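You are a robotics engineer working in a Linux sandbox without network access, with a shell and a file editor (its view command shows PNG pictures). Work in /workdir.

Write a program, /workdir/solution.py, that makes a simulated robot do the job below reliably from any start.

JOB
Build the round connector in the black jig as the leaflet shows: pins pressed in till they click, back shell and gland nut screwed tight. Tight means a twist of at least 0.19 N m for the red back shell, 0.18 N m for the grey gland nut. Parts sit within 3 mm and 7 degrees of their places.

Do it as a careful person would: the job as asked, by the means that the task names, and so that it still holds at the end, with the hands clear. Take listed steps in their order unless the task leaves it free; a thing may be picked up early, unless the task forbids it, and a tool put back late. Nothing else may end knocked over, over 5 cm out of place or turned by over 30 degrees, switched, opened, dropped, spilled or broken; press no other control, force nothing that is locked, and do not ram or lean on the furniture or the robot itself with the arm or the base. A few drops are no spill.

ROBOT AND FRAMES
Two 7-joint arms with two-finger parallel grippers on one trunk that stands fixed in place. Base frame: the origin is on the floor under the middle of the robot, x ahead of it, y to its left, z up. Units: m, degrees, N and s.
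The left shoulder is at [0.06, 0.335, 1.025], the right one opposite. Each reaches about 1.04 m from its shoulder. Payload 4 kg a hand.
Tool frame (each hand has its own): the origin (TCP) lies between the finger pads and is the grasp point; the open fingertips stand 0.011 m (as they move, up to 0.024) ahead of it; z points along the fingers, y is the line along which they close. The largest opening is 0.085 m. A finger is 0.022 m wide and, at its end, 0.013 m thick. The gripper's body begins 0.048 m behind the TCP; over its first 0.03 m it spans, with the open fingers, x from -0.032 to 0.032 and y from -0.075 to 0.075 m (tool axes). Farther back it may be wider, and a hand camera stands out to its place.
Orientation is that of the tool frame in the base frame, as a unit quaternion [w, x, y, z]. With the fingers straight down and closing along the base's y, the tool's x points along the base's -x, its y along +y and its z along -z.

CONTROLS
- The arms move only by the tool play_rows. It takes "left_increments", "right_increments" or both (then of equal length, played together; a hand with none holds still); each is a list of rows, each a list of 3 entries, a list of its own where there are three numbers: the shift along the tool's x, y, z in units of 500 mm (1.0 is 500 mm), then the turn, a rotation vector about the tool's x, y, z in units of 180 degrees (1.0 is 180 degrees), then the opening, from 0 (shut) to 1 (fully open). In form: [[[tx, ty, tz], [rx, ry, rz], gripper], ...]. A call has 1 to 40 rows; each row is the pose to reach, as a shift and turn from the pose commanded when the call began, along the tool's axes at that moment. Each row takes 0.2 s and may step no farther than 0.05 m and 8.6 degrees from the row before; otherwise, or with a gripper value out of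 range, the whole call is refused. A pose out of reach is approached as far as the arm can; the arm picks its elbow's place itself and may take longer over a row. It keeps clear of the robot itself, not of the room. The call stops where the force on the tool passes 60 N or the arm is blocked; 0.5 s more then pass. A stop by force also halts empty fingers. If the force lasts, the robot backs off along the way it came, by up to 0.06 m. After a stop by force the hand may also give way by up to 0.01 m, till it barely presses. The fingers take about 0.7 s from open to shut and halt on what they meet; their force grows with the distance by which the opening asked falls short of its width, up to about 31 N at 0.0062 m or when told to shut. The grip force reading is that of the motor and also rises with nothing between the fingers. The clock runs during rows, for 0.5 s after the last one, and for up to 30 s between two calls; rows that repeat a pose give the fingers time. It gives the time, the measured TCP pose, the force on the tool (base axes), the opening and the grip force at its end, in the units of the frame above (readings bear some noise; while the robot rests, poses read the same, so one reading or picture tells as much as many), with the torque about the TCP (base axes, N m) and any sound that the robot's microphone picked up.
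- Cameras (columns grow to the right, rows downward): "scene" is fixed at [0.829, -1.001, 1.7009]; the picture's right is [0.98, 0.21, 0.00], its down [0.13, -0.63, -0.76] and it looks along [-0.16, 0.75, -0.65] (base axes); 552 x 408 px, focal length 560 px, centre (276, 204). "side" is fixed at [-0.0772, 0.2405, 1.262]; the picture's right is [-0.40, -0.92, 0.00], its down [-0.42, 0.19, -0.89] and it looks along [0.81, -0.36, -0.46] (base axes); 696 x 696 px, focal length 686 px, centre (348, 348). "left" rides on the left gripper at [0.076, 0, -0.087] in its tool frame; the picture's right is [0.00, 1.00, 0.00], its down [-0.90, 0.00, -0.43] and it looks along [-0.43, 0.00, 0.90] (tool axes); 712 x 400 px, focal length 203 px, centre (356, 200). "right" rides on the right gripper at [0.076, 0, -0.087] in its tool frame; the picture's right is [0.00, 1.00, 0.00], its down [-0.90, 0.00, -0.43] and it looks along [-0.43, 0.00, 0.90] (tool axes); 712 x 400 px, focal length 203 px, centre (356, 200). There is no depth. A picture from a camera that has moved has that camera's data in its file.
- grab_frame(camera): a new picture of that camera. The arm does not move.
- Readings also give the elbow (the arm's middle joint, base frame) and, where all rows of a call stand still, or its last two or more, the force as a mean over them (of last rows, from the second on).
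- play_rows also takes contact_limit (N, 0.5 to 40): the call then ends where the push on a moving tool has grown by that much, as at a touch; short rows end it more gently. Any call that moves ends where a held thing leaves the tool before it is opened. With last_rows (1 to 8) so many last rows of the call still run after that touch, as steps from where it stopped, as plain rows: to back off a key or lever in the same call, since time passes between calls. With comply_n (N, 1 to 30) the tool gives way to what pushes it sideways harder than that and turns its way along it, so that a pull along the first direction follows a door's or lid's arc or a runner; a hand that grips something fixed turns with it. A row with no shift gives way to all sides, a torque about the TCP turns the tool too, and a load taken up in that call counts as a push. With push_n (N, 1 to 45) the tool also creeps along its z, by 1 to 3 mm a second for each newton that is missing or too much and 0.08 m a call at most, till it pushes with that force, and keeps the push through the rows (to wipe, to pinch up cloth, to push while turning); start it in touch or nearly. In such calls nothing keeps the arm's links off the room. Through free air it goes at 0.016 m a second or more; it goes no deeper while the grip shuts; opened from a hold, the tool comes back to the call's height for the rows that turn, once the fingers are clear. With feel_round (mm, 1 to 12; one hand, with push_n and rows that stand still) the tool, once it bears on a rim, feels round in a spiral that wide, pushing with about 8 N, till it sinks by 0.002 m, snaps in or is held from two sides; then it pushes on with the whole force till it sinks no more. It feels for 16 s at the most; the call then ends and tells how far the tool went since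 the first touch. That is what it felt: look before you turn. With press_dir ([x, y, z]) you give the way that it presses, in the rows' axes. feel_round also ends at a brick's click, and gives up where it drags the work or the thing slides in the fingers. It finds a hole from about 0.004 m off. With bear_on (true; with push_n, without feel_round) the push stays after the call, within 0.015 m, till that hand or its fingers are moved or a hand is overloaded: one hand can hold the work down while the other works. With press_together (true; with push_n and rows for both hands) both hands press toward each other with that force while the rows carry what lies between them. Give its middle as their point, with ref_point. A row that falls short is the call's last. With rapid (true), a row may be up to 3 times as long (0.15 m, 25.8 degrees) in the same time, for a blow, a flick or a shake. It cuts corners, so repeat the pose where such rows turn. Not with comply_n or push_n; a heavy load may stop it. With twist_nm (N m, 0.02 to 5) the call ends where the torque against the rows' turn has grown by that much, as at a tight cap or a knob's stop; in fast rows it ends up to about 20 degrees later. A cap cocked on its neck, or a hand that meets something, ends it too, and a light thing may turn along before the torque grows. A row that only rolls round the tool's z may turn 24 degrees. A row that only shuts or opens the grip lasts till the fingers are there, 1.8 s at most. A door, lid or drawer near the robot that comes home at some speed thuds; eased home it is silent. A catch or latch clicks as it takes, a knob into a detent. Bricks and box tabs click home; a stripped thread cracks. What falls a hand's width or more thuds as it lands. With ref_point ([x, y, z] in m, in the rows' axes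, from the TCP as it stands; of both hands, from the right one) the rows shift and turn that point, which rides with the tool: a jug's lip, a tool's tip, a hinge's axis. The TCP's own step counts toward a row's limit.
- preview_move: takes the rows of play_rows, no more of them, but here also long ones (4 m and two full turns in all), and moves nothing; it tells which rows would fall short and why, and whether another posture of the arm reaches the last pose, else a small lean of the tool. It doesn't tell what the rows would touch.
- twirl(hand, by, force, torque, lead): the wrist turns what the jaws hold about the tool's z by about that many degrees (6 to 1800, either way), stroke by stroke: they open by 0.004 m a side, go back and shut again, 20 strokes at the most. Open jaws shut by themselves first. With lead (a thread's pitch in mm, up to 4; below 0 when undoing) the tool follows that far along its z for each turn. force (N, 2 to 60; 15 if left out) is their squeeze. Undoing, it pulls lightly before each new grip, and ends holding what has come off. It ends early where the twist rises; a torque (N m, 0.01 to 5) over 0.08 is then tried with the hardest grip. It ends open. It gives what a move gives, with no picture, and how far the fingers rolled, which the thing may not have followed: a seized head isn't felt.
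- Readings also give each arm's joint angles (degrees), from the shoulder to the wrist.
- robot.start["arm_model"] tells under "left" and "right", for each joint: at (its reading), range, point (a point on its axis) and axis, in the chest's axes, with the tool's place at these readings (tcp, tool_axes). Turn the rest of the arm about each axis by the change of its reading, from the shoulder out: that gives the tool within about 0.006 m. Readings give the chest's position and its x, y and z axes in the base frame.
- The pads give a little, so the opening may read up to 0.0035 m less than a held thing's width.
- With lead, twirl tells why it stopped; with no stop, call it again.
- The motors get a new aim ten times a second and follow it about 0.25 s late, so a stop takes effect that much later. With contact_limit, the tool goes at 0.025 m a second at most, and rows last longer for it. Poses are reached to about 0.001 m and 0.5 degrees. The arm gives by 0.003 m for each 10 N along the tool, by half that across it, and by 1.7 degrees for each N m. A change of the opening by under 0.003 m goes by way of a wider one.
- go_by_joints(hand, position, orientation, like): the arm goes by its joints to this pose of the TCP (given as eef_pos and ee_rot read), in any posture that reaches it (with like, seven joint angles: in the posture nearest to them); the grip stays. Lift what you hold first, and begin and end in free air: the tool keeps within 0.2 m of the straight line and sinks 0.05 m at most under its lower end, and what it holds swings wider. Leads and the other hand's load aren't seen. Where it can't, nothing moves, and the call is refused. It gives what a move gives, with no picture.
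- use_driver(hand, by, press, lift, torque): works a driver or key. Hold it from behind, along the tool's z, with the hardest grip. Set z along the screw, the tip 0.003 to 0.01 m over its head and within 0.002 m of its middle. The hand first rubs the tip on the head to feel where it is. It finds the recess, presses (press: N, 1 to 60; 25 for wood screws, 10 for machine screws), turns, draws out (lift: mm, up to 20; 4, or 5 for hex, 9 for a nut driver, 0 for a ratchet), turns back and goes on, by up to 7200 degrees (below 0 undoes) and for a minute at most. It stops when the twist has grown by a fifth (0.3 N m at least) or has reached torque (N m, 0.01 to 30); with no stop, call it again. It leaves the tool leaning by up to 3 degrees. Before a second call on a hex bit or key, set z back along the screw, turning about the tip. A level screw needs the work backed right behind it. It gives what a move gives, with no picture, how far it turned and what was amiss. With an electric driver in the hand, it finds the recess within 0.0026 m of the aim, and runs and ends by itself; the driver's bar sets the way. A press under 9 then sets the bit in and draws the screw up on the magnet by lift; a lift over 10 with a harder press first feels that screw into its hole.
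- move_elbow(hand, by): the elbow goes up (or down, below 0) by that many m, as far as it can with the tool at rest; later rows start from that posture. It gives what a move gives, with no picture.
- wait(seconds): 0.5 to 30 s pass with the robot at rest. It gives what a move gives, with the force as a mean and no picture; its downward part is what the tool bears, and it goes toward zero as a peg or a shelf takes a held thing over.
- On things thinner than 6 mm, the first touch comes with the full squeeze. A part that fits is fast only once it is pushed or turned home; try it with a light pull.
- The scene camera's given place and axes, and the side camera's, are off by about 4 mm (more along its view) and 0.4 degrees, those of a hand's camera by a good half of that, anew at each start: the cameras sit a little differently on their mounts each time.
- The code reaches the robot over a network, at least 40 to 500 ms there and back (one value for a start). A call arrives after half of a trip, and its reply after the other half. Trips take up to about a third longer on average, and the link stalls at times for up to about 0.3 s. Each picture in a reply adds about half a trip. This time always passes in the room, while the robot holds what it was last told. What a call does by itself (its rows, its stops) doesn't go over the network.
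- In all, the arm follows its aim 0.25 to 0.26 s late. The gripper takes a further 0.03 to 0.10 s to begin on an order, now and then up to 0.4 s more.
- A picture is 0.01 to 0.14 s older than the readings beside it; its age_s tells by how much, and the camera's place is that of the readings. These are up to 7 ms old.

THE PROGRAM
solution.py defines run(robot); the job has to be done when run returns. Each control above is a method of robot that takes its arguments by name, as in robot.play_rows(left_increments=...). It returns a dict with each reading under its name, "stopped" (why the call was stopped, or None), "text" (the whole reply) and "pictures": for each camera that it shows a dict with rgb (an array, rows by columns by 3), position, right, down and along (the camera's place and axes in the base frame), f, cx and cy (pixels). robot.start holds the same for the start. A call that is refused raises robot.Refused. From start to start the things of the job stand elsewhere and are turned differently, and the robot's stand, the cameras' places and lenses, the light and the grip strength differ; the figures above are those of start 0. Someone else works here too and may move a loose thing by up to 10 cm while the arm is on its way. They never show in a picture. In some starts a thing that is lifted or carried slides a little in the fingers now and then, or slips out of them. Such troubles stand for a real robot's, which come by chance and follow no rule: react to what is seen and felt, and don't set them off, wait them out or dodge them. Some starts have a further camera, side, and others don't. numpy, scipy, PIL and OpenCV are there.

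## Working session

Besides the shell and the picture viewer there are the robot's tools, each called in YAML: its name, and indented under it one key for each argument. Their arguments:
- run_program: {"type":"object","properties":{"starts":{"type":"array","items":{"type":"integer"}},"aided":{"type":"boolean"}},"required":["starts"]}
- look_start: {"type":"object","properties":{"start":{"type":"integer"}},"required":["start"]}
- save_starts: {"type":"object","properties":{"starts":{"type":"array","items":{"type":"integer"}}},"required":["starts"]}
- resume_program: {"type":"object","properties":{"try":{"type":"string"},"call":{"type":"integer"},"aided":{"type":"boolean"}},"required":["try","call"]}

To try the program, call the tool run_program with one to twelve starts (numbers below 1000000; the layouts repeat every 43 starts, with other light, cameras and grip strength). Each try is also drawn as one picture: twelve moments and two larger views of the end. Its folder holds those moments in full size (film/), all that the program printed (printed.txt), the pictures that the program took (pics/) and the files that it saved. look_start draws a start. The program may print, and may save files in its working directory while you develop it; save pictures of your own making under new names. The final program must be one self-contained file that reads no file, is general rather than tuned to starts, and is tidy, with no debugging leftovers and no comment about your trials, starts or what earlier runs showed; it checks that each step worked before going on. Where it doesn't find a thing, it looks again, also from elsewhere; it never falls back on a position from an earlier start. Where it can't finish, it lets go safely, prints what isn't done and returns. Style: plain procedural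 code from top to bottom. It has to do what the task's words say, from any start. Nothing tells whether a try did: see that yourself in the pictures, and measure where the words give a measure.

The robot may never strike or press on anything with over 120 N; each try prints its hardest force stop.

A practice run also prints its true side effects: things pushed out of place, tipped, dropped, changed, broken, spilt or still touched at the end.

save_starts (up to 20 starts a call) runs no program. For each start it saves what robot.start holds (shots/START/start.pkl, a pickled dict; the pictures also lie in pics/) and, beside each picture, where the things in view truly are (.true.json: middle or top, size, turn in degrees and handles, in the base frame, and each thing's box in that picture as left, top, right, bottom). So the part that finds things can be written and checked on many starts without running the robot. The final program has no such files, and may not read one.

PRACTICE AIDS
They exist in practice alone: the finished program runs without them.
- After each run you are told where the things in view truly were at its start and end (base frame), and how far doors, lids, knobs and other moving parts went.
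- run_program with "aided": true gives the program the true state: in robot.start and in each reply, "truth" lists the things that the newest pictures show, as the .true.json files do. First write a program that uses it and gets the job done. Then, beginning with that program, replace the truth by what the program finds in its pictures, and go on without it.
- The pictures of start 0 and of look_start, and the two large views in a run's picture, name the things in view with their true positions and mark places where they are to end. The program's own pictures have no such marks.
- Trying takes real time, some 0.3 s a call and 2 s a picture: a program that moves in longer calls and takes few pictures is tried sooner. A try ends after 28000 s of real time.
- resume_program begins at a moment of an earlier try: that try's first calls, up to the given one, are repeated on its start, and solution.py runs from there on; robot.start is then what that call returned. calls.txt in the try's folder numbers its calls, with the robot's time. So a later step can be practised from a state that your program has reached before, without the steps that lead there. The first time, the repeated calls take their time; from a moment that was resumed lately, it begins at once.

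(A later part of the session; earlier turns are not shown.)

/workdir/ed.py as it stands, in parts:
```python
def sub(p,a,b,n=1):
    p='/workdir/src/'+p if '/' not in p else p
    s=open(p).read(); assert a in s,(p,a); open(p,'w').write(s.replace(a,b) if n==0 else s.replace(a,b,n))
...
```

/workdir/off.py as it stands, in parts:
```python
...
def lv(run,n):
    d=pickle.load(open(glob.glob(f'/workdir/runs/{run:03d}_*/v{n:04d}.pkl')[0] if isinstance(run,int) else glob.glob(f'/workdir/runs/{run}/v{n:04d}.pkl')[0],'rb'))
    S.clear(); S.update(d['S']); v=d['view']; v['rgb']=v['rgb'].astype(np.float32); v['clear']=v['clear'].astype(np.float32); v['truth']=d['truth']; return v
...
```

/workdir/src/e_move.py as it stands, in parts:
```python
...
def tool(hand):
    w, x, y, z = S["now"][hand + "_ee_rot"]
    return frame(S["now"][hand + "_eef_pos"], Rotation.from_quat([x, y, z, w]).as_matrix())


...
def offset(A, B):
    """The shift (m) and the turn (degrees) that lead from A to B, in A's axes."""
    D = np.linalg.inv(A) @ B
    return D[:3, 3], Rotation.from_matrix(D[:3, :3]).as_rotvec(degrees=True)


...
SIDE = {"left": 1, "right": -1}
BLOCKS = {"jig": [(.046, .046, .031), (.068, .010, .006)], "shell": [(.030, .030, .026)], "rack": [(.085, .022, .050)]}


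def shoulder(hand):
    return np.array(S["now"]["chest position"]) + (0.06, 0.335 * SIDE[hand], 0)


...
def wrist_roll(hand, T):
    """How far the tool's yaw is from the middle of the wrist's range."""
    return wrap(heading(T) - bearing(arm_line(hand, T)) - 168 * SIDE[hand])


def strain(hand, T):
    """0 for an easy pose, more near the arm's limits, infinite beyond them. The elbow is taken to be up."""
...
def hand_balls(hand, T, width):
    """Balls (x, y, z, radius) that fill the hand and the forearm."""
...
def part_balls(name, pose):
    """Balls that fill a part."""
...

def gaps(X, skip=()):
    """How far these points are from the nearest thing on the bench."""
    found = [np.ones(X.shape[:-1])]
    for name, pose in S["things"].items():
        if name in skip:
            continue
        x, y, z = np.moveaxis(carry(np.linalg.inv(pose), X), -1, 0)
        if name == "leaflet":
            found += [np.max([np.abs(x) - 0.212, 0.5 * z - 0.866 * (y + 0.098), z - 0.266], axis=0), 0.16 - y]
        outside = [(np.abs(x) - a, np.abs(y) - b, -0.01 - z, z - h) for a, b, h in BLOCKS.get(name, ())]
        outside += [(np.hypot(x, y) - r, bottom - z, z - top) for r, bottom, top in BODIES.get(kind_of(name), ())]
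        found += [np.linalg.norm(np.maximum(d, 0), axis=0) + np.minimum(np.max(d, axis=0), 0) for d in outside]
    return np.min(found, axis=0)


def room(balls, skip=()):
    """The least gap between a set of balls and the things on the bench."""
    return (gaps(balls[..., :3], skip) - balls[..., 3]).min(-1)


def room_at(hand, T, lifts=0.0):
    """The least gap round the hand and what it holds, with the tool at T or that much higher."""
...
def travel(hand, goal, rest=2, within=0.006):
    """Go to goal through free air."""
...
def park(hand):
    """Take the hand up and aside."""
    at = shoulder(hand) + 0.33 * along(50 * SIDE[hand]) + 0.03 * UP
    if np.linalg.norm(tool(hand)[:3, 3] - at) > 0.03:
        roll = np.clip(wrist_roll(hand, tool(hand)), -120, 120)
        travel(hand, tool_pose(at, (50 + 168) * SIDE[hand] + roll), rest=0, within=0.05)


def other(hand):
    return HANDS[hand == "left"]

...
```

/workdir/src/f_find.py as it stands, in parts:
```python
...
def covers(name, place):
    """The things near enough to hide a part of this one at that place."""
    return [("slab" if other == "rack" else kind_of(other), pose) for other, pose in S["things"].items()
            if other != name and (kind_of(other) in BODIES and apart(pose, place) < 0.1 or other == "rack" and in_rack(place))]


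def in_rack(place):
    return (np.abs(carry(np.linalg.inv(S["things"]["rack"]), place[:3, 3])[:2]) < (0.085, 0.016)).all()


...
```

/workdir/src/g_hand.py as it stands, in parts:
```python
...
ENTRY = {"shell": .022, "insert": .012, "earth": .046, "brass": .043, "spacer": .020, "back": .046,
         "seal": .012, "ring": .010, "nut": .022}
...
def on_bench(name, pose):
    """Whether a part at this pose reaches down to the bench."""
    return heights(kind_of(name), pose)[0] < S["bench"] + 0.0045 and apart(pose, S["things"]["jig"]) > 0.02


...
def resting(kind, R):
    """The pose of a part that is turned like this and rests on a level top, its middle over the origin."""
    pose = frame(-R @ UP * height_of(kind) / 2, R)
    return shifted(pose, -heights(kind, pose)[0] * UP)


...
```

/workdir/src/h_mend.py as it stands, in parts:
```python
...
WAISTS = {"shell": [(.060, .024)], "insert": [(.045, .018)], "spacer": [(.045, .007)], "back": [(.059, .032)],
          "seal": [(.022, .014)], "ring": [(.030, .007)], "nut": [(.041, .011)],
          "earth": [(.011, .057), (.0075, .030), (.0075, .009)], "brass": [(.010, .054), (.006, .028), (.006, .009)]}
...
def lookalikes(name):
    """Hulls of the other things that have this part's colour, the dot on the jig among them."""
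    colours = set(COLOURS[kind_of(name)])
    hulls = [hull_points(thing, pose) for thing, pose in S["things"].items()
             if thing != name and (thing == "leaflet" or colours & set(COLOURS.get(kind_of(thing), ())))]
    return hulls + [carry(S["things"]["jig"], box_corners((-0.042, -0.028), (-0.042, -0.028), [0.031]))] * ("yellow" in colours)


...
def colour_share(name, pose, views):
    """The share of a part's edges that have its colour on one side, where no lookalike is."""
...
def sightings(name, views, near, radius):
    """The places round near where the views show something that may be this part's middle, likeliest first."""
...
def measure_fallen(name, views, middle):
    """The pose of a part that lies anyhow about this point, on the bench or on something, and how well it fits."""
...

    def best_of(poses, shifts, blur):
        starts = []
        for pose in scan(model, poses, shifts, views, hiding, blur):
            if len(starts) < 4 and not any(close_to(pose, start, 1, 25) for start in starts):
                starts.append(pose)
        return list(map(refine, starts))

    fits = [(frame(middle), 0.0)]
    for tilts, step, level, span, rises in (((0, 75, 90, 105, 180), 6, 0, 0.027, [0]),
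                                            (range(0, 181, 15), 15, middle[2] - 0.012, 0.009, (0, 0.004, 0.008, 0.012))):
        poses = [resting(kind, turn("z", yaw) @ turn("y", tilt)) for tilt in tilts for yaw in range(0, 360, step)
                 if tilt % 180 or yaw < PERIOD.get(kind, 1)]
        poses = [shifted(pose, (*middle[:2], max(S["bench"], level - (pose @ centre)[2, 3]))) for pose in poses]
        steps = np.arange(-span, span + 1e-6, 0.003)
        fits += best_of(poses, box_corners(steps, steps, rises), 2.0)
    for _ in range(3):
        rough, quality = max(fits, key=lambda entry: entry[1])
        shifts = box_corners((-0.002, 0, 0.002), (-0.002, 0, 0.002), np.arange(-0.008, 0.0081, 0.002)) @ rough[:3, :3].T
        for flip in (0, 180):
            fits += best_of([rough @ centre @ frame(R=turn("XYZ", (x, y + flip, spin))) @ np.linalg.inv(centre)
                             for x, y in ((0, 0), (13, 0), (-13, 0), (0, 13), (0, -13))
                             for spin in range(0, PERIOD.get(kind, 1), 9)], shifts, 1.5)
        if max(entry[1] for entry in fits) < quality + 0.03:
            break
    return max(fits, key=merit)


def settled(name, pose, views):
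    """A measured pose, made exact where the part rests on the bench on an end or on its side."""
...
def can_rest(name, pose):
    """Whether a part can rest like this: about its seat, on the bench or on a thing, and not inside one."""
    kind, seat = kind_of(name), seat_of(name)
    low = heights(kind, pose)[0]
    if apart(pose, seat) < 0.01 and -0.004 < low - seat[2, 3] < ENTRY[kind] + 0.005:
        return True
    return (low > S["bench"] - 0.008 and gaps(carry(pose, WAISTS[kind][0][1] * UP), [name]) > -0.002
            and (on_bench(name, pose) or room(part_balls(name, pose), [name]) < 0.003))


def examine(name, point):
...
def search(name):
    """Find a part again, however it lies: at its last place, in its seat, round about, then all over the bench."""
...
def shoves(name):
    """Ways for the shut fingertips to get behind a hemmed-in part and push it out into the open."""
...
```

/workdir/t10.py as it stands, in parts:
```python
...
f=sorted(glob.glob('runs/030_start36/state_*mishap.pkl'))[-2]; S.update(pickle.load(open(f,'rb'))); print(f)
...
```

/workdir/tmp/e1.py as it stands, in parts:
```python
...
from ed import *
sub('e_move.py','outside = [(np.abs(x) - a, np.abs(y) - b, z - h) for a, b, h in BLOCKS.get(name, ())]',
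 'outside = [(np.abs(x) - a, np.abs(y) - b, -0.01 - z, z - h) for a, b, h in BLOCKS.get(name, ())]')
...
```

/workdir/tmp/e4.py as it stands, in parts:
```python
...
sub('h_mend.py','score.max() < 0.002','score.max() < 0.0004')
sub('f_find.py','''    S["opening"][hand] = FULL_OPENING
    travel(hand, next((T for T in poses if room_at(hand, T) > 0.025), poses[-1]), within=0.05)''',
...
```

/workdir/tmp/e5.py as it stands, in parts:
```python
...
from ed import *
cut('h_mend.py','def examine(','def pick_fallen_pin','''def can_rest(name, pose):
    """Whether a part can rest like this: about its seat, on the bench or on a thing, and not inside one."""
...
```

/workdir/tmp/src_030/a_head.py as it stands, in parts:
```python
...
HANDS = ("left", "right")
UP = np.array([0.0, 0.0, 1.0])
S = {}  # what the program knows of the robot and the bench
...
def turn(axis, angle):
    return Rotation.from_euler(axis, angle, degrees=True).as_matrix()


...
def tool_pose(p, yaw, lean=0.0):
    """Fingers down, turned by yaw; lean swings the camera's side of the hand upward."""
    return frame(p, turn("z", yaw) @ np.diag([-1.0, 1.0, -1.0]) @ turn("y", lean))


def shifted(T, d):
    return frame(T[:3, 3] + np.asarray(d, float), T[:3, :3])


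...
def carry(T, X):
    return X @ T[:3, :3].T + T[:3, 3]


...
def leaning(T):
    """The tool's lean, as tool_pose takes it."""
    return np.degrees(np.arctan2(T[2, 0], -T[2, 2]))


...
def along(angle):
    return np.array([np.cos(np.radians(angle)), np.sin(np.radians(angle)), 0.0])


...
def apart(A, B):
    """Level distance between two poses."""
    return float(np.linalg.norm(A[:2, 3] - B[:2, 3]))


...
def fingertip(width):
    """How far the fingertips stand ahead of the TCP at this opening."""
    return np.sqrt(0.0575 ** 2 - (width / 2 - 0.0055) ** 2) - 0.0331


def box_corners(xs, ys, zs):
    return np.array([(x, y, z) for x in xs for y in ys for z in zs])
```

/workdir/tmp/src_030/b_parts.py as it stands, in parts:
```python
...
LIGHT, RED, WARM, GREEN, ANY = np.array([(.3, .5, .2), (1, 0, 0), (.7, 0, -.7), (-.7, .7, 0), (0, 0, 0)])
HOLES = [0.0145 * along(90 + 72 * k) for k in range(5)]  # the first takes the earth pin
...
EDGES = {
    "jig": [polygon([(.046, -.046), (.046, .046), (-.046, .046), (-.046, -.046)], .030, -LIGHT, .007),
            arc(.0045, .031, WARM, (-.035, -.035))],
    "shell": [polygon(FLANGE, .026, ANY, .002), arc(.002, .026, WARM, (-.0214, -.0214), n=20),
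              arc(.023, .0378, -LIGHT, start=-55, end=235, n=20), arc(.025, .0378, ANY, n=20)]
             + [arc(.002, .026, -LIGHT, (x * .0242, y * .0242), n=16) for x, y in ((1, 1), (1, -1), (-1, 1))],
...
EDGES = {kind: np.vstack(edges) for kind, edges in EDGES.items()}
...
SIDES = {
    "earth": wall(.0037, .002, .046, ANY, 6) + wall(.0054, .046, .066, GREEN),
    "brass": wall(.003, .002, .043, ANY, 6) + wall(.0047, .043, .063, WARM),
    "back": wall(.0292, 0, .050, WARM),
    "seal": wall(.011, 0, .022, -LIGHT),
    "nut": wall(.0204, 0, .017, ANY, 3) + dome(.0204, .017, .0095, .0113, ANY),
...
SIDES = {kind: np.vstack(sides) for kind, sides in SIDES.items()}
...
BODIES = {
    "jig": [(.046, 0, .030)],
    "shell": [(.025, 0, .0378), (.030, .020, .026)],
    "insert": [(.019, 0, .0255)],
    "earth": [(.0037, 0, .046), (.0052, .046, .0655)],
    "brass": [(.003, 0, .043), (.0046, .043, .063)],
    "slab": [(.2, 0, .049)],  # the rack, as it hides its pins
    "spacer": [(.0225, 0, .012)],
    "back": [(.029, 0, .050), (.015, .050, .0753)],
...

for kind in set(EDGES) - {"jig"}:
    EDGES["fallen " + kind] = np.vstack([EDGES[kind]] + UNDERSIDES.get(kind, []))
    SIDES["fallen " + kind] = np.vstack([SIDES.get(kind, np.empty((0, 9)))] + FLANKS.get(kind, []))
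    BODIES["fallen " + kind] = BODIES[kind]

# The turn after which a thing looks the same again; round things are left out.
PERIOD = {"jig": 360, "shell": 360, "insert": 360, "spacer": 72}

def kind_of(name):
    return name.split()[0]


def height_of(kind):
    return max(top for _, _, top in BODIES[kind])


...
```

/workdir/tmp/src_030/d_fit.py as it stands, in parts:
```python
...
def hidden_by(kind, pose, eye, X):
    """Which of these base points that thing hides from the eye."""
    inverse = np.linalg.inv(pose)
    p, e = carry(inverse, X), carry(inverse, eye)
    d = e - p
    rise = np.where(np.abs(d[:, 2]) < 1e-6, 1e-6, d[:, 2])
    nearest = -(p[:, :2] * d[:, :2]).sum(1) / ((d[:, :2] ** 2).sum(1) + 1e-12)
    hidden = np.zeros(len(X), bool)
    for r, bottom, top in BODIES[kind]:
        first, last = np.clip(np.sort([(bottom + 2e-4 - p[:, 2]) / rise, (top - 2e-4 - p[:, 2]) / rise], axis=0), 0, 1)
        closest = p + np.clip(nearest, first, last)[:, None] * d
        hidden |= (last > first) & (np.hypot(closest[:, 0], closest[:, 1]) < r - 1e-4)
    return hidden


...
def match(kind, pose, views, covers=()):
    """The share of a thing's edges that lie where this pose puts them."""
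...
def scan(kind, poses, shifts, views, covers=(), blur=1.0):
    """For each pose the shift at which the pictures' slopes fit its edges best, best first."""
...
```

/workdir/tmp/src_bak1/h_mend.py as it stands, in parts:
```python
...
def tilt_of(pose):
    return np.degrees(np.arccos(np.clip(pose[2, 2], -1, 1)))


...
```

View /workdir/tmp/a.png

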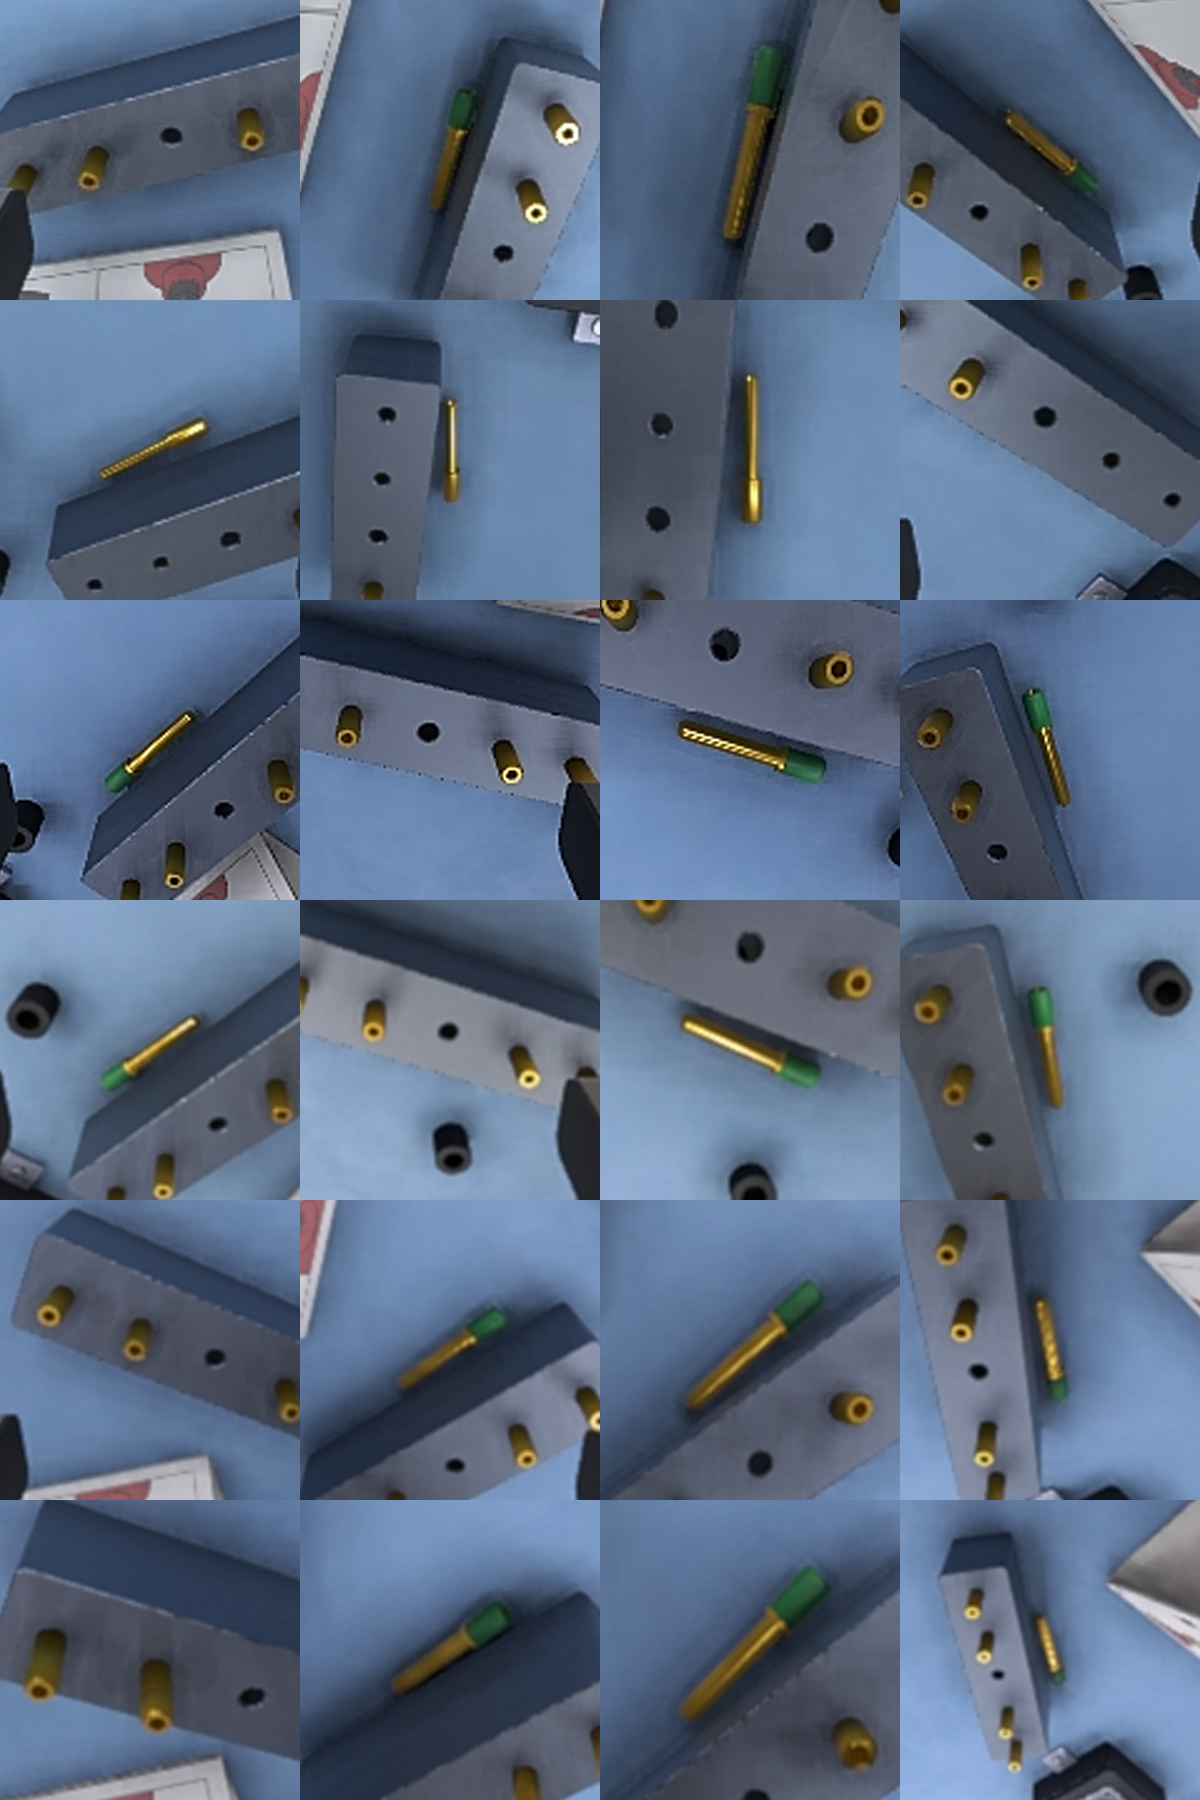

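```bash
cd /workdir && cat ed.py t10.py && cp -r src tmp/src_032 && python - <<'EOF'
from ed import *
sub('b_parts.py','''    "slab": [(.2, 0, .049)],  # the rack, as it hides its pins
''','')
sub('b_parts.py','''for kind in set(EDGES) - {"jig"}:''','''# Square bodies: half the length, half the width, and the height.
BLOCKS = {"jig": [(.046, .046, .031), (.068, .010, .006)], "shell": [(.030, .030, .026)], "rack": [(.085, .022, .050)]}

for kind in set(EDGES) - {"jig"}:''')
sub('e_move.py','''BLOCKS = {"jig": [(.046, .046, .031), (.068, .010, .006)], "shell": [(.030, .030, .026)], "rack": [(.085, .022, .050)]}
''','')
sub('d_fit.py','''    d = e - p
    rise = np.where(np.abs(d[:, 2]) < 1e-6, 1e-6, d[:, 2])
''','''    d = np.where(np.abs(e - p) < 1e-6, 1e-6, e - p)
    if kind == "rack":
        a, b, h = BLOCKS[kind][0]
        first, last = np.sort([((-a, -b, 0) - p) / d, ((a, b, h - 0.001) - p) / d], axis=0)
        return np.maximum(first.max(1), 0) < last.min(1)
''')
sub('d_fit.py','''np.sort([(bottom + 2e-4 - p[:, 2]) / rise, (top - 2e-4 - p[:, 2]) / rise], axis=0)''','''np.sort([(z - p[:, 2]) / d[:, 2] for z in (bottom + 2e-4, top - 2e-4)], axis=0)''')
sub('f_find.py','''    return [("slab" if other == "rack" else kind_of(other), pose) for other, pose in S["things"].items()
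            if other != name and (kind_of(other) in BODIES and apart(pose, place) < 0.1 or other == "rack" and in_rack(place))]
''','''    return [(kind_of(thing), pose) for thing, pose in S["things"].items()
            if thing not in (name, "leaflet") and apart(pose, place) < (0.16 if thing == "rack" else 0.1)]
''')
sub('e_move.py','''def gaps(X, skip=()):''','''def wall_gap(X, leaflet):
    """How far these points are in front of the wall behind the bench and the leaflet, with a margin for its fittings."""
    bench, half = S["outline"]
    k = int(abs(leaflet[:3, 1] @ bench[:3, 1]) > 0.7)
    normal = bench[:3, k] * np.sign(leaflet[:3, 1] @ bench[:3, k])
    return max(bench[:3, 3] @ normal + half[k], leaflet[:3, 3] @ normal + 0.13) - 0.045 - X @ normal


def gaps(X, skip=()):''')
sub('e_move.py',', 0.16 - y]',', wall_gap(X, pose)]')
sub('e_move.py','''    at = shoulder(hand) + 0.33 * along(50 * SIDE[hand]) + 0.03 * UP
    if np.linalg.norm(tool(hand)[:3, 3] - at) > 0.03:
        roll = np.clip(wrist_roll(hand, tool(hand)), -120, 120)
        travel(hand, tool_pose(at, (50 + 168) * SIDE[hand] + roll), rest=0, within=0.05)
''','''    roll = np.clip(wrist_roll(hand, tool(hand)), -120, 120)
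    poses = [tool_pose(shoulder(hand) + 0.33 * along(side * SIDE[hand]) + 0.03 * UP, (side + 168) * SIDE[hand] + roll)
             for side in (50, 65, 80)]
    if all(np.linalg.norm(offset(tool(hand), T)[0]) > 0.03 for T in poses):
        travel(hand, max(poses, key=lambda T: min(room_at(hand, T), 0.02)), rest=0, within=0.05)
''')
sub('h_mend.py','''    """Hulls of the other things that have this part's colour, the dot on the jig among them."""''','''    """Hulls of the other things that have this part's colour, the dot on the jig and the insert's ring among them."""''')
sub('h_mend.py','''    return hulls + [carry(S["things"]["jig"], box_corners((-0.042, -0.028), (-0.042, -0.028), [0.031]))] * ("yellow" in colours)
''','''    marks = (("yellow", "jig", (-0.035, -0.035, 0.031)), ("green", "insert", HOLES[0] + 0.026 * UP))
    return hulls + [carry(S["things"][thing], middle + box_corners((-0.008, 0.008), (-0.008, 0.008), [0]))
                    for colour, thing, middle in marks if colour in colours]
''')
sub('h_mend.py','''    if apart(pose, seat) < 0.01 and -0.004 < low - seat[2, 3] < ENTRY[kind] + 0.005:
        return True
    return (low > S["bench"] - 0.008 and gaps(carry(pose, WAISTS[kind][0][1] * UP), [name]) > -0.002
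            and (on_bench(name, pose) or room(part_balls(name, pose), [name]) < 0.003))
''','''    if apart(pose, seat) < 0.01 and -0.004 < low - seat[2, 3] < ENTRY[kind] + 0.005:
        return True
    core = carry(pose, np.outer([waist for _, waist in WAISTS[kind]], UP))
    return (low > S["bench"] - 0.008 and gaps(core, [name]).min() > -0.002
            and (on_bench(name, pose) or room(part_balls(name, pose), [name]) < 0.003))
''')
EOF
grep -n "slab" src/*.py
cat > t13.py <<'EOF'
from off import *
import re,multiprocessing as mp
def case(a):
    r,n,name=a; kind=kind_of(name)
    fs=sorted(int(f[-8:-4]) for f in glob.glob(f'runs/{r}/v*.pkl')); fs=[f for f in fs if f<=n][-4:]
    views=[lv(r,f) for f in fs]
    ts=[t for v in views for t in v['truth'].get(kind,[]) if t.get('tilt',0)>45]
    if not ts: return ''
    t=ts[-1]; c=np.array(t['centre']); point=a_point[a]
    t0=time.time()
    pose,q=measure_fallen(name,views,(sightings(name,views,point,.04)+[point])[0])
    col=colour_share(name,pose,views); ok=q>=.33 and col>=.45 and can_rest(name,pose)
    p2=settled(name,pose,views); mid=height_of(kind)/2*UP
    return f"{r} {n} {name} far {np.linalg.norm(point-c)*1e3:.0f} q {q:.2f} col {col:.2f} ok {ok} tilt {tilt_of(pose):.0f} err {(carry(pose,mid)-c)*1e3} -> {tilt_of(p2):.0f} {(carry(p2,mid)-c)*1e3} true {t['tilt']} {time.time()-t0:.0f}s"
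a_point={}
for d in sorted(glob.glob('runs/032_*')):
    L=open(d+'/printed.txt').read().split('\n')
    for l,l2 in zip(L,L[1:]):
        m=re.match(r'\[(\d+) \d+s\] fallen (earth|brass \d) ',l)
        if m: a_point[(d[5:],int(m[1]),m[2])]=np.array(re.search(r'examined \[(.*)\]',l2)[1].split(),float)/1e3
if __name__=='__main__':
    with mp.Pool() as p:
        for s in p.imap(case,list(a_point)): print(s)
EOF
nproc; time OMP_NUM_THREADS=1 OPENBLAS_NUM_THREADS=1 python t13.py
```

```text
def sub(p,a,b,n=1):
    p='/workdir/src/'+p if '/' not in p else p
    s=open(p).read(); assert a in s,(p,a); open(p,'w').write(s.replace(a,b) if n==0 else s.replace(a,b,n))
def cut(p,a,b,new):
    p='/workdir/src/'+p if '/' not in p else p
    s=open(p).read(); i=s.index(a); j=s.index(b,i) if b else len(s); open(p,'w').write(s[:i]+new+s[j:])
from ev import *
f=sorted(glob.glob('runs/030_start36/state_*mishap.pkl'))[-2]; S.update(pickle.load(open(f,'rb'))); print(f)
t=time.time(); H=shoves('seal'); print(len(H)); R=ranked('seal',H); print(time.time()-t)
print(ps(S['things']['seal']),ps(S['things']['jig']))
for h in R[:8]: print(round(h['cost'],1),h['hand'],ps(h['poses'][0]),ps(h['poses'][-1]))
2
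032_start1 207 earth far 96 q 0.38 col 0.79 ok False tilt 30 err [  3.04 -19.75  18.97] -> 30 [  2.63 -18.49  24.88] true 88 14s
032_start1 223 earth far 187 q 0.43 col 0.15 ok False tilt 8 err [  24.99 -182.51   27.06] -> 8 [  24.99 -182.51   27.06] true 88 12s
032_start1 246 earth far 183 q 0.44 col 0.01 ok False tilt 12 err [  25.13 -185.76   19.56] -> 12 [  25.13 -185.76   19.56] true 88 10s
032_start1 262 earth far 12 q 0.32 col 0.65 ok False tilt 114 err [ 3.14 -2.58 11.74] -> 114 [ 3.33 -2.7  13.06] true 88 13s
032_start1 270 earth far 187 q 0.46 col 0.20 ok False tilt 17 err [  21.87 -186.85   24.88] -> 17 [  21.87 -186.85   24.88] true 88 11s
032_start1 288 earth far 80 q 0.21 col 0.11 ok False tilt 90 err [ 32.11 -51.67   0.73] -> 88 [ 33.81 -53.04  -0.35] true 88 15s
032_start1 304 earth far 20 q 0.54 col 0.92 ok True tilt 89 err [ 0.41 -0.42  1.47] -> 88 [ 0.06 -0.44 -0.35] true 88 13s
032_start1 312 earth far 157 q 0.43 col 0.00 ok False tilt 8 err [  -8.65 -151.56   18.16] -> 8 [  -8.65 -151.56   18.16] true 88 10s
032_start1 330 earth far 17 q 0.61 col 0.89 ok True tilt 88 err [ 0.71 -0.05  1.7 ] -> 88 [ 0.59 -0.22 -0.37] true 88 13s
032_start1 382 brass 1 far 94 q 0.45 col 0.70 ok True tilt 92 err [-33.9   25.35   3.29] -> 88 [-34.3   25.39   0.06] true 87 13s
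032_start1 398 brass 1 far 67 q 0.55 col 0.94 ok True tilt 88 err [ 1.36 -0.37  1.86] -> 88 [0.46 0.06 0.  ] true 87 14s
032_start1 416 brass 1 far 22 q 0.65 col 0.97 ok True tilt 88 err [0.74 0.15 1.8 ] -> 88 [0.54 0.34 0.  ] true 87 14s
032_start1 432 brass 1 far 26 q 0.66 col 0.97 ok True tilt 89 err [ 0.72 -0.32  1.67] -> 88 [ 0.68 -0.09  0.  ] true 87 15s
032_start1 446 brass 1 far 26 q 0.62 col 0.95 ok True tilt 86 err [ 0.51 -0.67  1.28] -> 88 [ 0.23 -0.69  0.  ] true 87 12s
032_start1 465 brass 1 far 32 q 0.63 col 0.94 ok True tilt 88 err [0.54 0.3  1.85] -> 88 [0.21 0.09 0.  ] true 87 15s
032_start1 516 brass 2 far 93 q 0.47 col 0.93 ok True tilt 88 err [-0.01 -0.12 -0.38] -> 88 [-0.06 -0.19  0.02] true 87 13s
032_start1 543 brass 2 far 11 q 0.48 col 0.97 ok True tilt 88 err [ 0.98 -0.37  0.72] -> 88 [ 0.91 -0.25  0.01] true 87 14s
032_start1 562 brass 2 far 76 q 0.47 col 0.63 ok True tilt 80 err [-33.55  25.82  -0.94] -> 88 [-34.16  25.98   0.01] true 87 16s
032_start1 578 brass 2 far 8 q 0.48 col 0.85 ok True tilt 102 err [-0.73 -1.05  7.1 ] -> 102 [-0.72 -1.    6.86] true 87 14s
032_start1 596 brass 2 far 25 q 0.54 col 0.94 ok True tilt 87 err [0.52 0.48 1.34] -> 88 [0.35 0.83 0.  ] true 87 15s
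032_start1 622 brass 2 far 1 q 0.71 col 0.95 ok True tilt 87 err [ 0.67 -0.9   1.08] -> 88 [ 0.61 -0.69  0.  ] true 87 14s
032_start1 671 brass 3 far 94 q 0.59 col 0.97 ok True tilt 91 err [ 0.88 -0.47  2.2 ] -> 88 [ 0.71 -0.57  0.  ] true 87 12s
032_start1 690 brass 3 far 73 q 0.34 col 0.37 ok False tilt 97 err [ 27.71 -32.27   2.  ] -> 97 [ 27.97 -32.46   4.07] true 87 14s
032_start1 706 brass 3 far 19 q 0.64 col 0.92 ok True tilt 89 err [-0.03 -0.55  0.93] -> 88 [-0.18 -0.44  0.  ] true 87 13s
032_start1 721 brass 3 far 11 q 0.66 col 0.87 ok True tilt 89 err [ 0.96 -0.3   1.06] -> 88 [ 0.76 -0.14  0.  ] true 87 13s
032_start1 742 brass 3 far 1 q 0.63 col 0.89 ok True tilt 87 err [ 0.15 -0.45  0.25] -> 88 [ 0.08 -0.53  0.  ] true 87 13s
032_start15 234 earth far 95 q 0.42 col 0.74 ok False tilt 39 err [24.1  -6.59 21.1 ] -> 39 [23.65 -6.27 22.66] true 88 12s
032_start15 260 earth far 11 q 0.47 col 0.90 ok True tilt 89 err [0.05 0.36 1.49] -> 88 [ 0.29  0.22 -0.17] true 88 15s
032_start15 277 earth far 0 q 0.30 col 0.62 ok False tilt 42 err [ 29.31 -10.94  21.74] -> 42 [ 29.43 -11.02  21.65] true 88 14s
032_start15 294 earth far 1 q 0.39 col 0.78 ok True tilt 90 err [ 2.05 -1.88  2.2 ] -> 88 [ 0.81  0.26 -0.16] true 88 17s
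032_start15 311 earth far 1 q 0.34 col 0.70 ok True tilt 106 err [-0.8  -1.85  8.72] -> 106 [-0.93 -1.68  8.77] true 88 15s
032_start15 320 earth far 1 q 0.50 col 0.92 ok True tilt 90 err [0.2  0.03 1.67] -> 88 [ 0.07  0.36 -0.17] true 88 16s
032_start15 329 earth far 0 q 0.44 col 0.79 ok False tilt 74 err [ 1.59 -0.88 -4.68] -> 74 [ 2.29 -1.24  7.8 ] true 88 16s
032_start15 345 earth far 204 q 0.50 col 0.03 ok False tilt 7 err [ 134.17 -144.06   19.5 ] -> 7 [ 134.17 -144.06   19.5 ] true 88 10s
032_start22 189 earth far 98 q 0.39 col 0.79 ok False tilt 78 err [ 1.27 -0.97 -5.4 ] -> 78 [ 1.72 -1.3   5.53] true 88 18s
032_start22 205 earth far 186 q 0.37 col 0.00 ok False tilt 11 err [ 127.55 -133.89   19.  ] -> 11 [ 127.55 -133.89   19.  ] true 88 10s
032_start22 221 earth far 185 q 0.38 col 0.07 ok False tilt 12 err [ 119.51 -132.56   28.71] -> 12 [ 119.51 -132.56   28.71] true 88 10s
032_start22 241 earth far 183 q 0.40 col 0.00 ok False tilt 10 err [ 127.83 -132.62   18.77] -> 10 [ 127.83 -132.62   18.77] true 88 9s
032_start22 257 earth far 7 q 0.23 col 0.45 ok False tilt 16 err [ 10.93 -17.18  30.96] -> 16 [ 12.31 -17.77  27.32] true 88 15s
032_start22 265 earth far 187 q 0.46 col 0.00 ok False tilt 17 err [ 121.13 -135.89   19.17] -> 17 [ 121.13 -135.89   19.17] true 88 11s
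032_start22 291 earth far 41 q 0.52 col 0.91 ok True tilt 90 err [ 0.68 -0.06  1.44] -> 88 [ 0.75 -0.58 -0.26] true 88 16s
032_start22 314 earth far 1 q 0.54 col 0.87 ok True tilt 87 err [-0.76  0.65  1.46] -> 88 [-0.41 -0.05 -0.27] true 88 15s
032_start22 372 brass 1 far 94 q 0.53 col 0.86 ok True tilt 78 err [-1.41 -1.76 -1.53] -> 78 [-1.96 -1.33  5.26] true 87 13s
032_start22 400 brass 1 far 51 q 0.65 col 0.90 ok True tilt 88 err [-0.36  0.04  1.74] -> 88 [ 0.08 -1.39  0.14] true 87 14s
032_start38 195 earth far 97 q 0.32 col 0.47 ok False tilt 25 err [-14.41 -16.82  16.73] -> 25 [-15.12 -14.49  25.67] true 88 14s
032_start38 211 earth far 8 q 0.30 col 0.66 ok False tilt 135 err [ 4.18 -4.18 24.19] -> 135 [ 4.66 -5.9  21.36] true 88 14s
032_start38 219 earth far 176 q 0.38 col 0.00 ok False tilt 7 err [  71.24 -152.9    17.6 ] -> 0 [  70.95 -154.15   27.21] true 88 10s
032_start38 228 earth far 1 q 0.32 col 0.69 ok False tilt 118 err [ 2.85 -2.06 14.37] -> 118 [ 2.66 -1.35 14.54] true 88 15s
032_start38 244 earth far 176 q 0.45 col 0.09 ok False tilt 14 err [  62.95 -157.19   25.4 ] -> 14 [  62.95 -157.19   25.4 ] true 88 10s
032_start38 257 earth far 173 q 0.40 col 0.00 ok False tilt 10 err [  64.21 -154.6    17.98] -> 10 [  64.21 -154.6    17.98] true 88 10s
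032_start38 273 earth far 2 q 0.27 col 0.68 ok False tilt 134 err [ 2.51 -6.06 20.57] -> 134 [ 2.56 -6.11 21.1 ] true 88 14s
032_start38 281 earth far 176 q 0.23 col 0.03 ok False tilt 27 err [  62.64 -149.99   32.02] -> 27 [  62.64 -149.99   32.02] true 88 11s
032_start38 290 earth far 1 q 0.43 col 0.85 ok True tilt 90 err [0.17 1.27 0.76] -> 88 [-0.53  1.18 -0.66] true 88 14s
032_start38 306 earth far 176 q 0.38 col 0.07 ok False tilt 3 err [  66.82 -156.35   25.68] -> 3 [  66.82 -156.35   25.68] true 88 8s
032_start38 315 earth far 1 q 0.41 col 0.85 ok True tilt 89 err [0.25 0.68 0.65] -> 88 [-0.06  0.42 -0.66] true 88 13s
032_start38 331 earth far 177 q 0.44 col 0.00 ok False tilt 11 err [  65.43 -149.95   18.45] -> 11 [  65.39 -149.93   27.31] true 88 8s
032_start38 340 earth far 1 q 0.36 col 0.65 ok False tilt 67 err [-2.25 -5.59 -5.54] -> 67 [-0.83 -5.88 10.54] true 88 10s
032_start38 356 earth far 176 q 0.48 col 0.00 ok False tilt 16 err [  60.49 -159.57   19.55] -> 16 [  60.49 -159.57   19.55] true 88 9s
032_start38 365 earth far 2 q 0.27 col 0.73 ok False tilt 114 err [ 2.74  0.05 13.79] -> 114 [ 2.83 -0.63 12.68] true 88 10s
032_start38 381 earth far 176 q 0.40 col 0.05 ok False tilt 6 err [  67.71 -157.06   25.14] -> 6 [  67.71 -157.06   25.14] true 88 7s
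real	6m26.903s
user	12m23.657s
sys	0m9.972s
```

```bash
cd /workdir && python - <<'EOF'
from ed import *
sub('b_parts.py','''    BODIES["fallen " + kind] = BODIES[kind]
''','''    BODIES["fallen " + kind] = BODIES[kind]
for rows in (SIDES["fallen earth"], SIDES["fallen brass"], EDGES["fallen earth"], EDGES["fallen brass"]):
    rows[~rows[:, 6:].any(1) & (rows[:, 2] < .05), 6:] = WARM
''')
s=open('t13.py').read()
s=s.replace("    t0=time.time()","    if np.linalg.norm(point-c)>.12 or gaps(c,[k for k in S['things'] if k!='rack'])>0.016: return ''\n    t0=time.time()").replace("print(s)","s and print(s,flush=True)")
open('t13.py','w').write(s)
EOF
time OMP_NUM_THREADS=1 OPENBLAS_NUM_THREADS=1 python t13.py
```

```text
032_start1 207 earth far 96 q 0.43 col 0.78 ok True tilt 89 err [ 1.6  -1.45  1.58] -> 88 [ 1.42 -1.66 -0.36] true 88 11s
032_start1 262 earth far 12 q 0.28 col 0.56 ok False tilt 33 err [ -2.79 -17.52  23.6 ] -> 33 [ -3.03 -17.47  24.3 ] true 88 12s
032_start1 288 earth far 80 q 0.29 col 0.52 ok False tilt 77 err [ 32.18 -32.21  -1.79] -> 77 [ 35.73 -33.36   5.48] true 88 14s
032_start1 304 earth far 20 q 0.53 col 0.90 ok True tilt 89 err [ 0.73 -0.61  1.72] -> 88 [ 0.2  -0.44 -0.36] true 88 10s
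032_start1 330 earth far 17 q 0.63 col 0.90 ok True tilt 88 err [ 0.79 -0.03  1.74] -> 88 [ 0.65 -0.18 -0.37] true 88 13s
032_start1 382 brass 1 far 94 q 0.57 col 0.97 ok True tilt 86 err [ 0.41 -0.72  0.55] -> 88 [-0.16 -0.41  0.04] true 87 12s
032_start1 398 brass 1 far 67 q 0.54 col 0.95 ok True tilt 91 err [ 1.26 -0.09  2.73] -> 88 [ 0.49 -0.15  0.04] true 87 13s
032_start1 416 brass 1 far 22 q 0.63 col 0.97 ok True tilt 87 err [0.74 0.16 1.62] -> 88 [0.67 0.11 0.  ] true 87 13s
032_start1 432 brass 1 far 26 q 0.61 col 0.96 ok True tilt 89 err [ 0.62 -0.37  1.48] -> 88 [ 0.63 -0.31  0.  ] true 87 12s
032_start1 446 brass 1 far 26 q 0.65 col 0.96 ok True tilt 87 err [ 0.3  -0.81  1.12] -> 88 [ 0.18 -1.11  0.02] true 87 12s
032_start1 516 brass 2 far 93 q 0.48 col 0.90 ok True tilt 94 err [-0.68  0.07  2.27] -> 88 [-0.03 -0.23  0.  ] true 87 11s
032_start1 671 brass 3 far 94 q 0.61 col 0.97 ok True tilt 89 err [ 0.67 -0.58  1.35] -> 88 [ 0.68 -0.83  0.  ] true 87 11s
032_start1 690 brass 3 far 73 q 0.23 col 0.31 ok False tilt 90 err [ 31.6  -27.55   2.23] -> 88 [ 30.32 -28.59   0.  ] true 87 13s
032_start1 706 brass 3 far 19 q 0.54 col 0.92 ok True tilt 87 err [ 0.64 -1.4   1.16] -> 88 [ 0.7  -1.45  0.  ] true 87 12s
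032_start15 234 earth far 95 q 0.52 col 0.91 ok True tilt 88 err [ 0.27 -0.06  0.48] -> 88 [ 0.33 -0.07 -0.13] true 88 14s
032_start15 260 earth far 11 q 0.50 col 0.91 ok True tilt 89 err [0.09 0.3  1.17] -> 88 [ 0.36  0.07 -0.17] true 88 14s
032_start15 277 earth far 0 q 0.49 col 0.91 ok True tilt 87 err [ 0.3  -0.01  0.26] -> 88 [ 0.2   0.08 -0.17] true 88 15s
032_start15 294 earth far 1 q 0.50 col 0.93 ok True tilt 89 err [0.38 0.07 0.94] -> 88 [ 0.54 -0.07 -0.17] true 88 13s
032_start15 311 earth far 1 q 0.49 col 0.94 ok True tilt 89 err [0.2  0.14 1.2 ] -> 88 [ 0.37 -0.06 -0.17] true 88 15s
032_start15 320 earth far 1 q 0.51 col 0.93 ok True tilt 89 err [0.28 0.06 1.19] -> 88 [ 0.5  -0.13 -0.17] true 88 14s
032_start15 329 earth far 0 q 0.52 col 0.94 ok True tilt 89 err [0.21 0.14 1.29] -> 88 [ 0.49 -0.04 -0.17] true 88 14s
032_start22 189 earth far 98 q 0.45 col 0.89 ok True tilt 89 err [-0.13  0.35  1.36] -> 88 [ 0.14  0.51 -0.26] true 88 17s
032_start22 257 earth far 7 q 0.27 col 0.66 ok False tilt 158 err [ 13.22 -29.9   19.91] -> 158 [ 12.27 -29.39  27.2 ] true 88 14s
032_start22 291 earth far 41 q 0.56 col 0.90 ok True tilt 89 err [ 0.53 -0.03  1.43] -> 88 [ 0.67 -0.65 -0.23] true 88 16s
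032_start22 372 brass 1 far 94 q 0.54 col 0.86 ok True tilt 87 err [-1.17  0.55  1.73] -> 88 [-1.39  0.02  0.1 ] true 87 13s
032_start22 400 brass 1 far 51 q 0.65 col 0.89 ok True tilt 88 err [-0.25 -0.45  1.09] -> 88 [-0.39 -0.96  0.1 ] true 87 13s
032_start38 195 earth far 97 q 0.23 col 0.56 ok False tilt 32 err [ -9.79 -13.98  26.44] -> 32 [-10.35 -14.09  24.31] true 88 12s
032_start38 211 earth far 8 q 0.44 col 0.85 ok True tilt 88 err [-0.    0.69 -0.03] -> 88 [-0.16  0.67 -0.67] true 88 14s
032_start38 228 earth far 1 q 0.46 col 0.87 ok True tilt 90 err [0.12 1.03 0.95] -> 88 [-0.28  0.47 -0.67] true 88 13s
032_start38 273 earth far 2 q 0.43 col 0.85 ok True tilt 89 err [0.03 0.88 0.69] -> 88 [-0.12  0.49 -0.67] true 88 12s
032_start38 290 earth far 1 q 0.42 col 0.84 ok True tilt 90 err [0.12 1.28 0.99] -> 88 [-0.19  1.08 -0.67] true 88 12s
032_start38 315 earth far 1 q 0.46 col 0.84 ok True tilt 90 err [0.14 0.77 0.63] -> 88 [-0.24  0.26 -0.67] true 88 14s
032_start38 340 earth far 1 q 0.44 col 0.87 ok True tilt 89 err [-0.    0.92  0.57] -> 88 [-0.31  0.66 -0.67] true 88 14s
032_start38 365 earth far 2 q 0.42 col 0.85 ok True tilt 89 err [0.1  0.49 0.41] -> 88 [ 0.02  0.11 -0.67] true 88 14s
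real	3m47.572s
user	7m14.416s
sys	0m2.584s
```

```bash
cd /workdir && python - <<'EOF'
from ed import *
sub('h_mend.py','''    def best_of(poses, shifts, blur):
        starts = []
        for pose in scan(model, poses, shifts, views, hiding, blur):''','''    def best_of(poses, shifts, blur, before):
        starts = []
        for pose in scan(model, poses, shifts, views, before, blur):''')
sub('h_mend.py','box_corners(steps, steps, rises), 2.0)','box_corners(steps, steps, rises), 2.0, [cover for cover in hiding if cover[0] != "rack"])')
sub('h_mend.py','shifts, 1.5)','shifts, 1.5, hiding)')
s=open('t13.py').read()
s=s.replace("p.imap(case,list(a_point))","p.imap(case,[a for a in a_point if a[1] in (207,262,288,516,690,257,195,211,189,234,372,382,578,562)])").replace(" or gaps(c,[k for k in S['things'] if k!='rack'])>0.016","")
open('t14.py','w').write(s)
EOF
time OMP_NUM_THREADS=1 OPENBLAS_NUM_THREADS=1 python t14.py
```

```text
032_start1 207 earth far 96 q 0.42 col 0.78 ok True tilt 89 err [ 1.64 -1.41  1.98] -> 88 [ 1.33 -1.7  -0.37] true 88 11s
032_start1 262 earth far 12 q 0.41 col 0.89 ok True tilt 89 err [-0.47  0.48  1.18] -> 88 [-0.49  0.3  -0.36] true 88 12s
032_start1 288 earth far 80 q 0.29 col 0.52 ok False tilt 77 err [ 32.18 -32.21  -1.79] -> 77 [ 35.73 -33.36   5.48] true 88 15s
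032_start1 382 brass 1 far 94 q 0.57 col 0.96 ok True tilt 88 err [-0.   -0.26  0.82] -> 88 [-0.21 -0.24  0.  ] true 87 13s
032_start1 516 brass 2 far 93 q 0.48 col 0.90 ok True tilt 94 err [-0.68  0.07  2.27] -> 88 [-0.03 -0.23  0.  ] true 87 14s
032_start1 562 brass 2 far 76 q 0.38 col 0.65 ok True tilt 98 err [-33.04  24.95   4.92] -> 98 [-33.49  24.95   4.48] true 87 15s
032_start1 578 brass 2 far 8 q 0.53 col 0.95 ok True tilt 88 err [ 0.03 -0.37  0.56] -> 88 [ 0.31 -0.38  0.  ] true 87 13s
032_start1 690 brass 3 far 73 q 0.23 col 0.31 ok False tilt 90 err [ 31.6  -27.55   2.23] -> 88 [ 30.32 -28.59   0.  ] true 87 14s
032_start15 234 earth far 95 q 0.46 col 0.88 ok True tilt 86 err [ 0.23 -0.01 -0.68] -> 88 [ 0.21 -0.02 -0.15] true 88 15s
032_start22 189 earth far 98 q 0.46 col 0.89 ok True tilt 89 err [-0.16  0.29  1.45] -> 88 [-0.03  0.35 -0.27] true 88 16s
032_start22 257 earth far 7 q 0.46 col 0.93 ok True tilt 87 err [0.21 0.76 1.  ] -> 88 [ 0.39  0.35 -0.26] true 88 16s
032_start22 372 brass 1 far 94 q 0.54 col 0.86 ok True tilt 87 err [-1.17  0.55  1.73] -> 88 [-1.39  0.02  0.1 ] true 87 15s
032_start38 195 earth far 97 q 0.47 col 0.90 ok True tilt 89 err [-0.07  0.32 -0.07] -> 88 [-0.14  0.2  -0.67] true 88 16s
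032_start38 211 earth far 8 q 0.44 col 0.85 ok True tilt 88 err [-0.    0.69 -0.03] -> 88 [-0.16  0.67 -0.67] true 88 16s
real	1m42.573s
user	3m16.366s
sys	0m1.196s
```

```bash
cd /workdir && cat > t15.py <<'EOF'
from off import *
for r,n,name in (('032_start15',268,'earth'),('032_start38',219,'earth'),('032_start22',380,'brass 1'),('032_start1',524,'brass 2'),('032_start1',270,'earth')):
    fs=sorted(int(f[-8:-4]) for f in glob.glob(f'runs/{r}/v*.pkl')); fs=[f for f in fs if f<=n][-12:]
    views=[lv(r,f) for f in fs]; kind=kind_of(name)
    t=[t for v in views for t in v['truth'].get(kind,[]) if t.get('tilt',0)>45][-1]
    yaw={'032_start15':-48.3,'032_start38':-72.3,'032_start22':-46.9}.get(r,137 if n==524 else -42)
    P=shifted(resting(kind,turn('z',yaw)@turn('y',88)),np.r_[t['centre'][:2],S['bench']]); S['things'][name]=P; S['tried']=[]; S['held']=None
    rack=S['things']['rack']; print(r,n,'in rack frame',carry(np.linalg.inv(rack)@P,np.array([[0,0,0],[0,0,.063]]))*1e3, S['builder'])
    H=shoves(name); rows=[]
    for h in H:
        for hand in HANDS:
            st=max(max(strain(hand,T),strain(hand,shifted(T,.04*UP))) for T in h['poses'])
            if st<np.inf:
                g=[(gaps(b[:,:3],[name])-b[:,3]) for T in h['poses'] for b in [hand_balls(hand,T,0)]]
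                g=np.min(g,0); rows.append((h['cost']+st+2000*max(0,.004-g.min()),h['cost'],st,hand,leaning(h['poses'][0]),g.min()*1e3,g.argmin(),carry(np.linalg.inv(rack),np.array([carry(T,fingertip(0)*UP) for T in h['poses'][::3]]))[:,:2].ravel()*1e3))
    for x in sorted(rows,key=lambda x:x[0])[:4]: print('   %.1f own %.1f strain %.1f %s lean %.0f gap %.1f ball %d'%x[:7],x[7])
    print('   n',len(H))
EOF
python t15.py
```

```text
032_start15 268 in rack frame [[  9.32  29.56   3.72]
 [-53.59  32.09   5.92]] right
   24.2 own 5.2 strain 0.0 right lean 12 gap -5.5 ball 11 [-75.37  29.02  19.73  59.92]
   24.2 own 5.2 strain 0.0 left lean -12 gap -5.5 ball 17 [-75.37  29.02  19.73  59.92]
   24.6 own 5.2 strain 0.4 left lean 12 gap -5.5 ball 11 [-75.37  29.02  19.73  59.92]
   33.9 own 3.5 strain 0.0 left lean -12 gap -11.2 ball 17 [-73.52  23.31  21.59  54.21]
   n 540
032_start38 219 in rack frame [[ 10.58 -30.33   3.72]
 [-52.25 -34.4    5.92]] left
   31.6 own 6.4 strain 0.0 left lean -12 gap -8.6 ball 8 [-72.59 -26.46 -26.92 -46.8 ]
   35.3 own 6.3 strain 0.5 left lean 12 gap -10.3 ball 14 [ 28.9  -24.68 -27.48 -45.2 ]
   36.5 own 5.6 strain 0.0 left lean 0 gap -11.5 ball 1 [-74.19 -32.31  60.39 -70.9 ]
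   38.8 own 3.9 strain 0.0 left lean 0 gap -13.4 ball 14 [-72.53 -26.54  62.04 -65.13]
   n 570
032_start22 380 in rack frame [[ 17.76 -29.07   3.14]
 [-44.17 -40.43   5.34]] right
   13.4 own 4.8 strain 0.4 left lean 12 gap -0.1 ball 20 [-62.53 -33.63  75.03 -59.64]
   18.5 own 6.5 strain 0.4 left lean 12 gap -1.8 ball 23 [-62.55 -33.66 -15.19 -49.7 ]
   19.8 own 6.5 strain 0.0 left lean -12 gap -2.6 ball 1 [-62.55 -33.66 -15.19 -49.7 ]
   19.9 own 6.5 strain 0.5 left lean 12 gap -2.5 ball 17 [-63.65 -39.53  73.91 -65.54]
   n 600
032_start1 524 in rack frame [[-54.25  33.34   3.14]
 [  8.71  33.09   5.34]] left
   20.4 own 5.5 strain 0.0 right lean 12 gap -3.4 ball 11 [-73.33  30.75  33.03  58.81]
   20.4 own 5.5 strain 0.0 left lean -12 gap -3.4 ball 17 [-73.33  30.75  33.03  58.81]
   20.6 own 5.5 strain 0.2 left lean 12 gap -3.4 ball 11 [-73.33  30.75  33.03  58.81]
   28.9 own 6.5 strain 0.0 left lean -12 gap -7.2 ball 14 [27.71 28.7  -9.57 43.17]
   n 570
032_start1 270 in rack frame [[  7.83 -29.36   3.72]
 [-55.14 -29.36   5.92]] left
   6.1 own 5.9 strain 0.1 left lean 12 gap 6.6 ball 11 [ 27.19 -39.32 -92.74 -43.51]
   11.1 own 4.3 strain 0.1 left lean 12 gap 0.6 ball 11 [ 26.98 -33.32 -92.95 -37.51]
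   15.4 own 6.5 strain 0.4 left lean 12 gap -0.2 ball 20 [-77.72 -33.4   60.15 -57.71]
   17.1 own 5.4 strain 0.0 left lean 0 gap -1.8 ball 23 [ 27.19 -39.32 -92.74 -43.51]
   n 660
```

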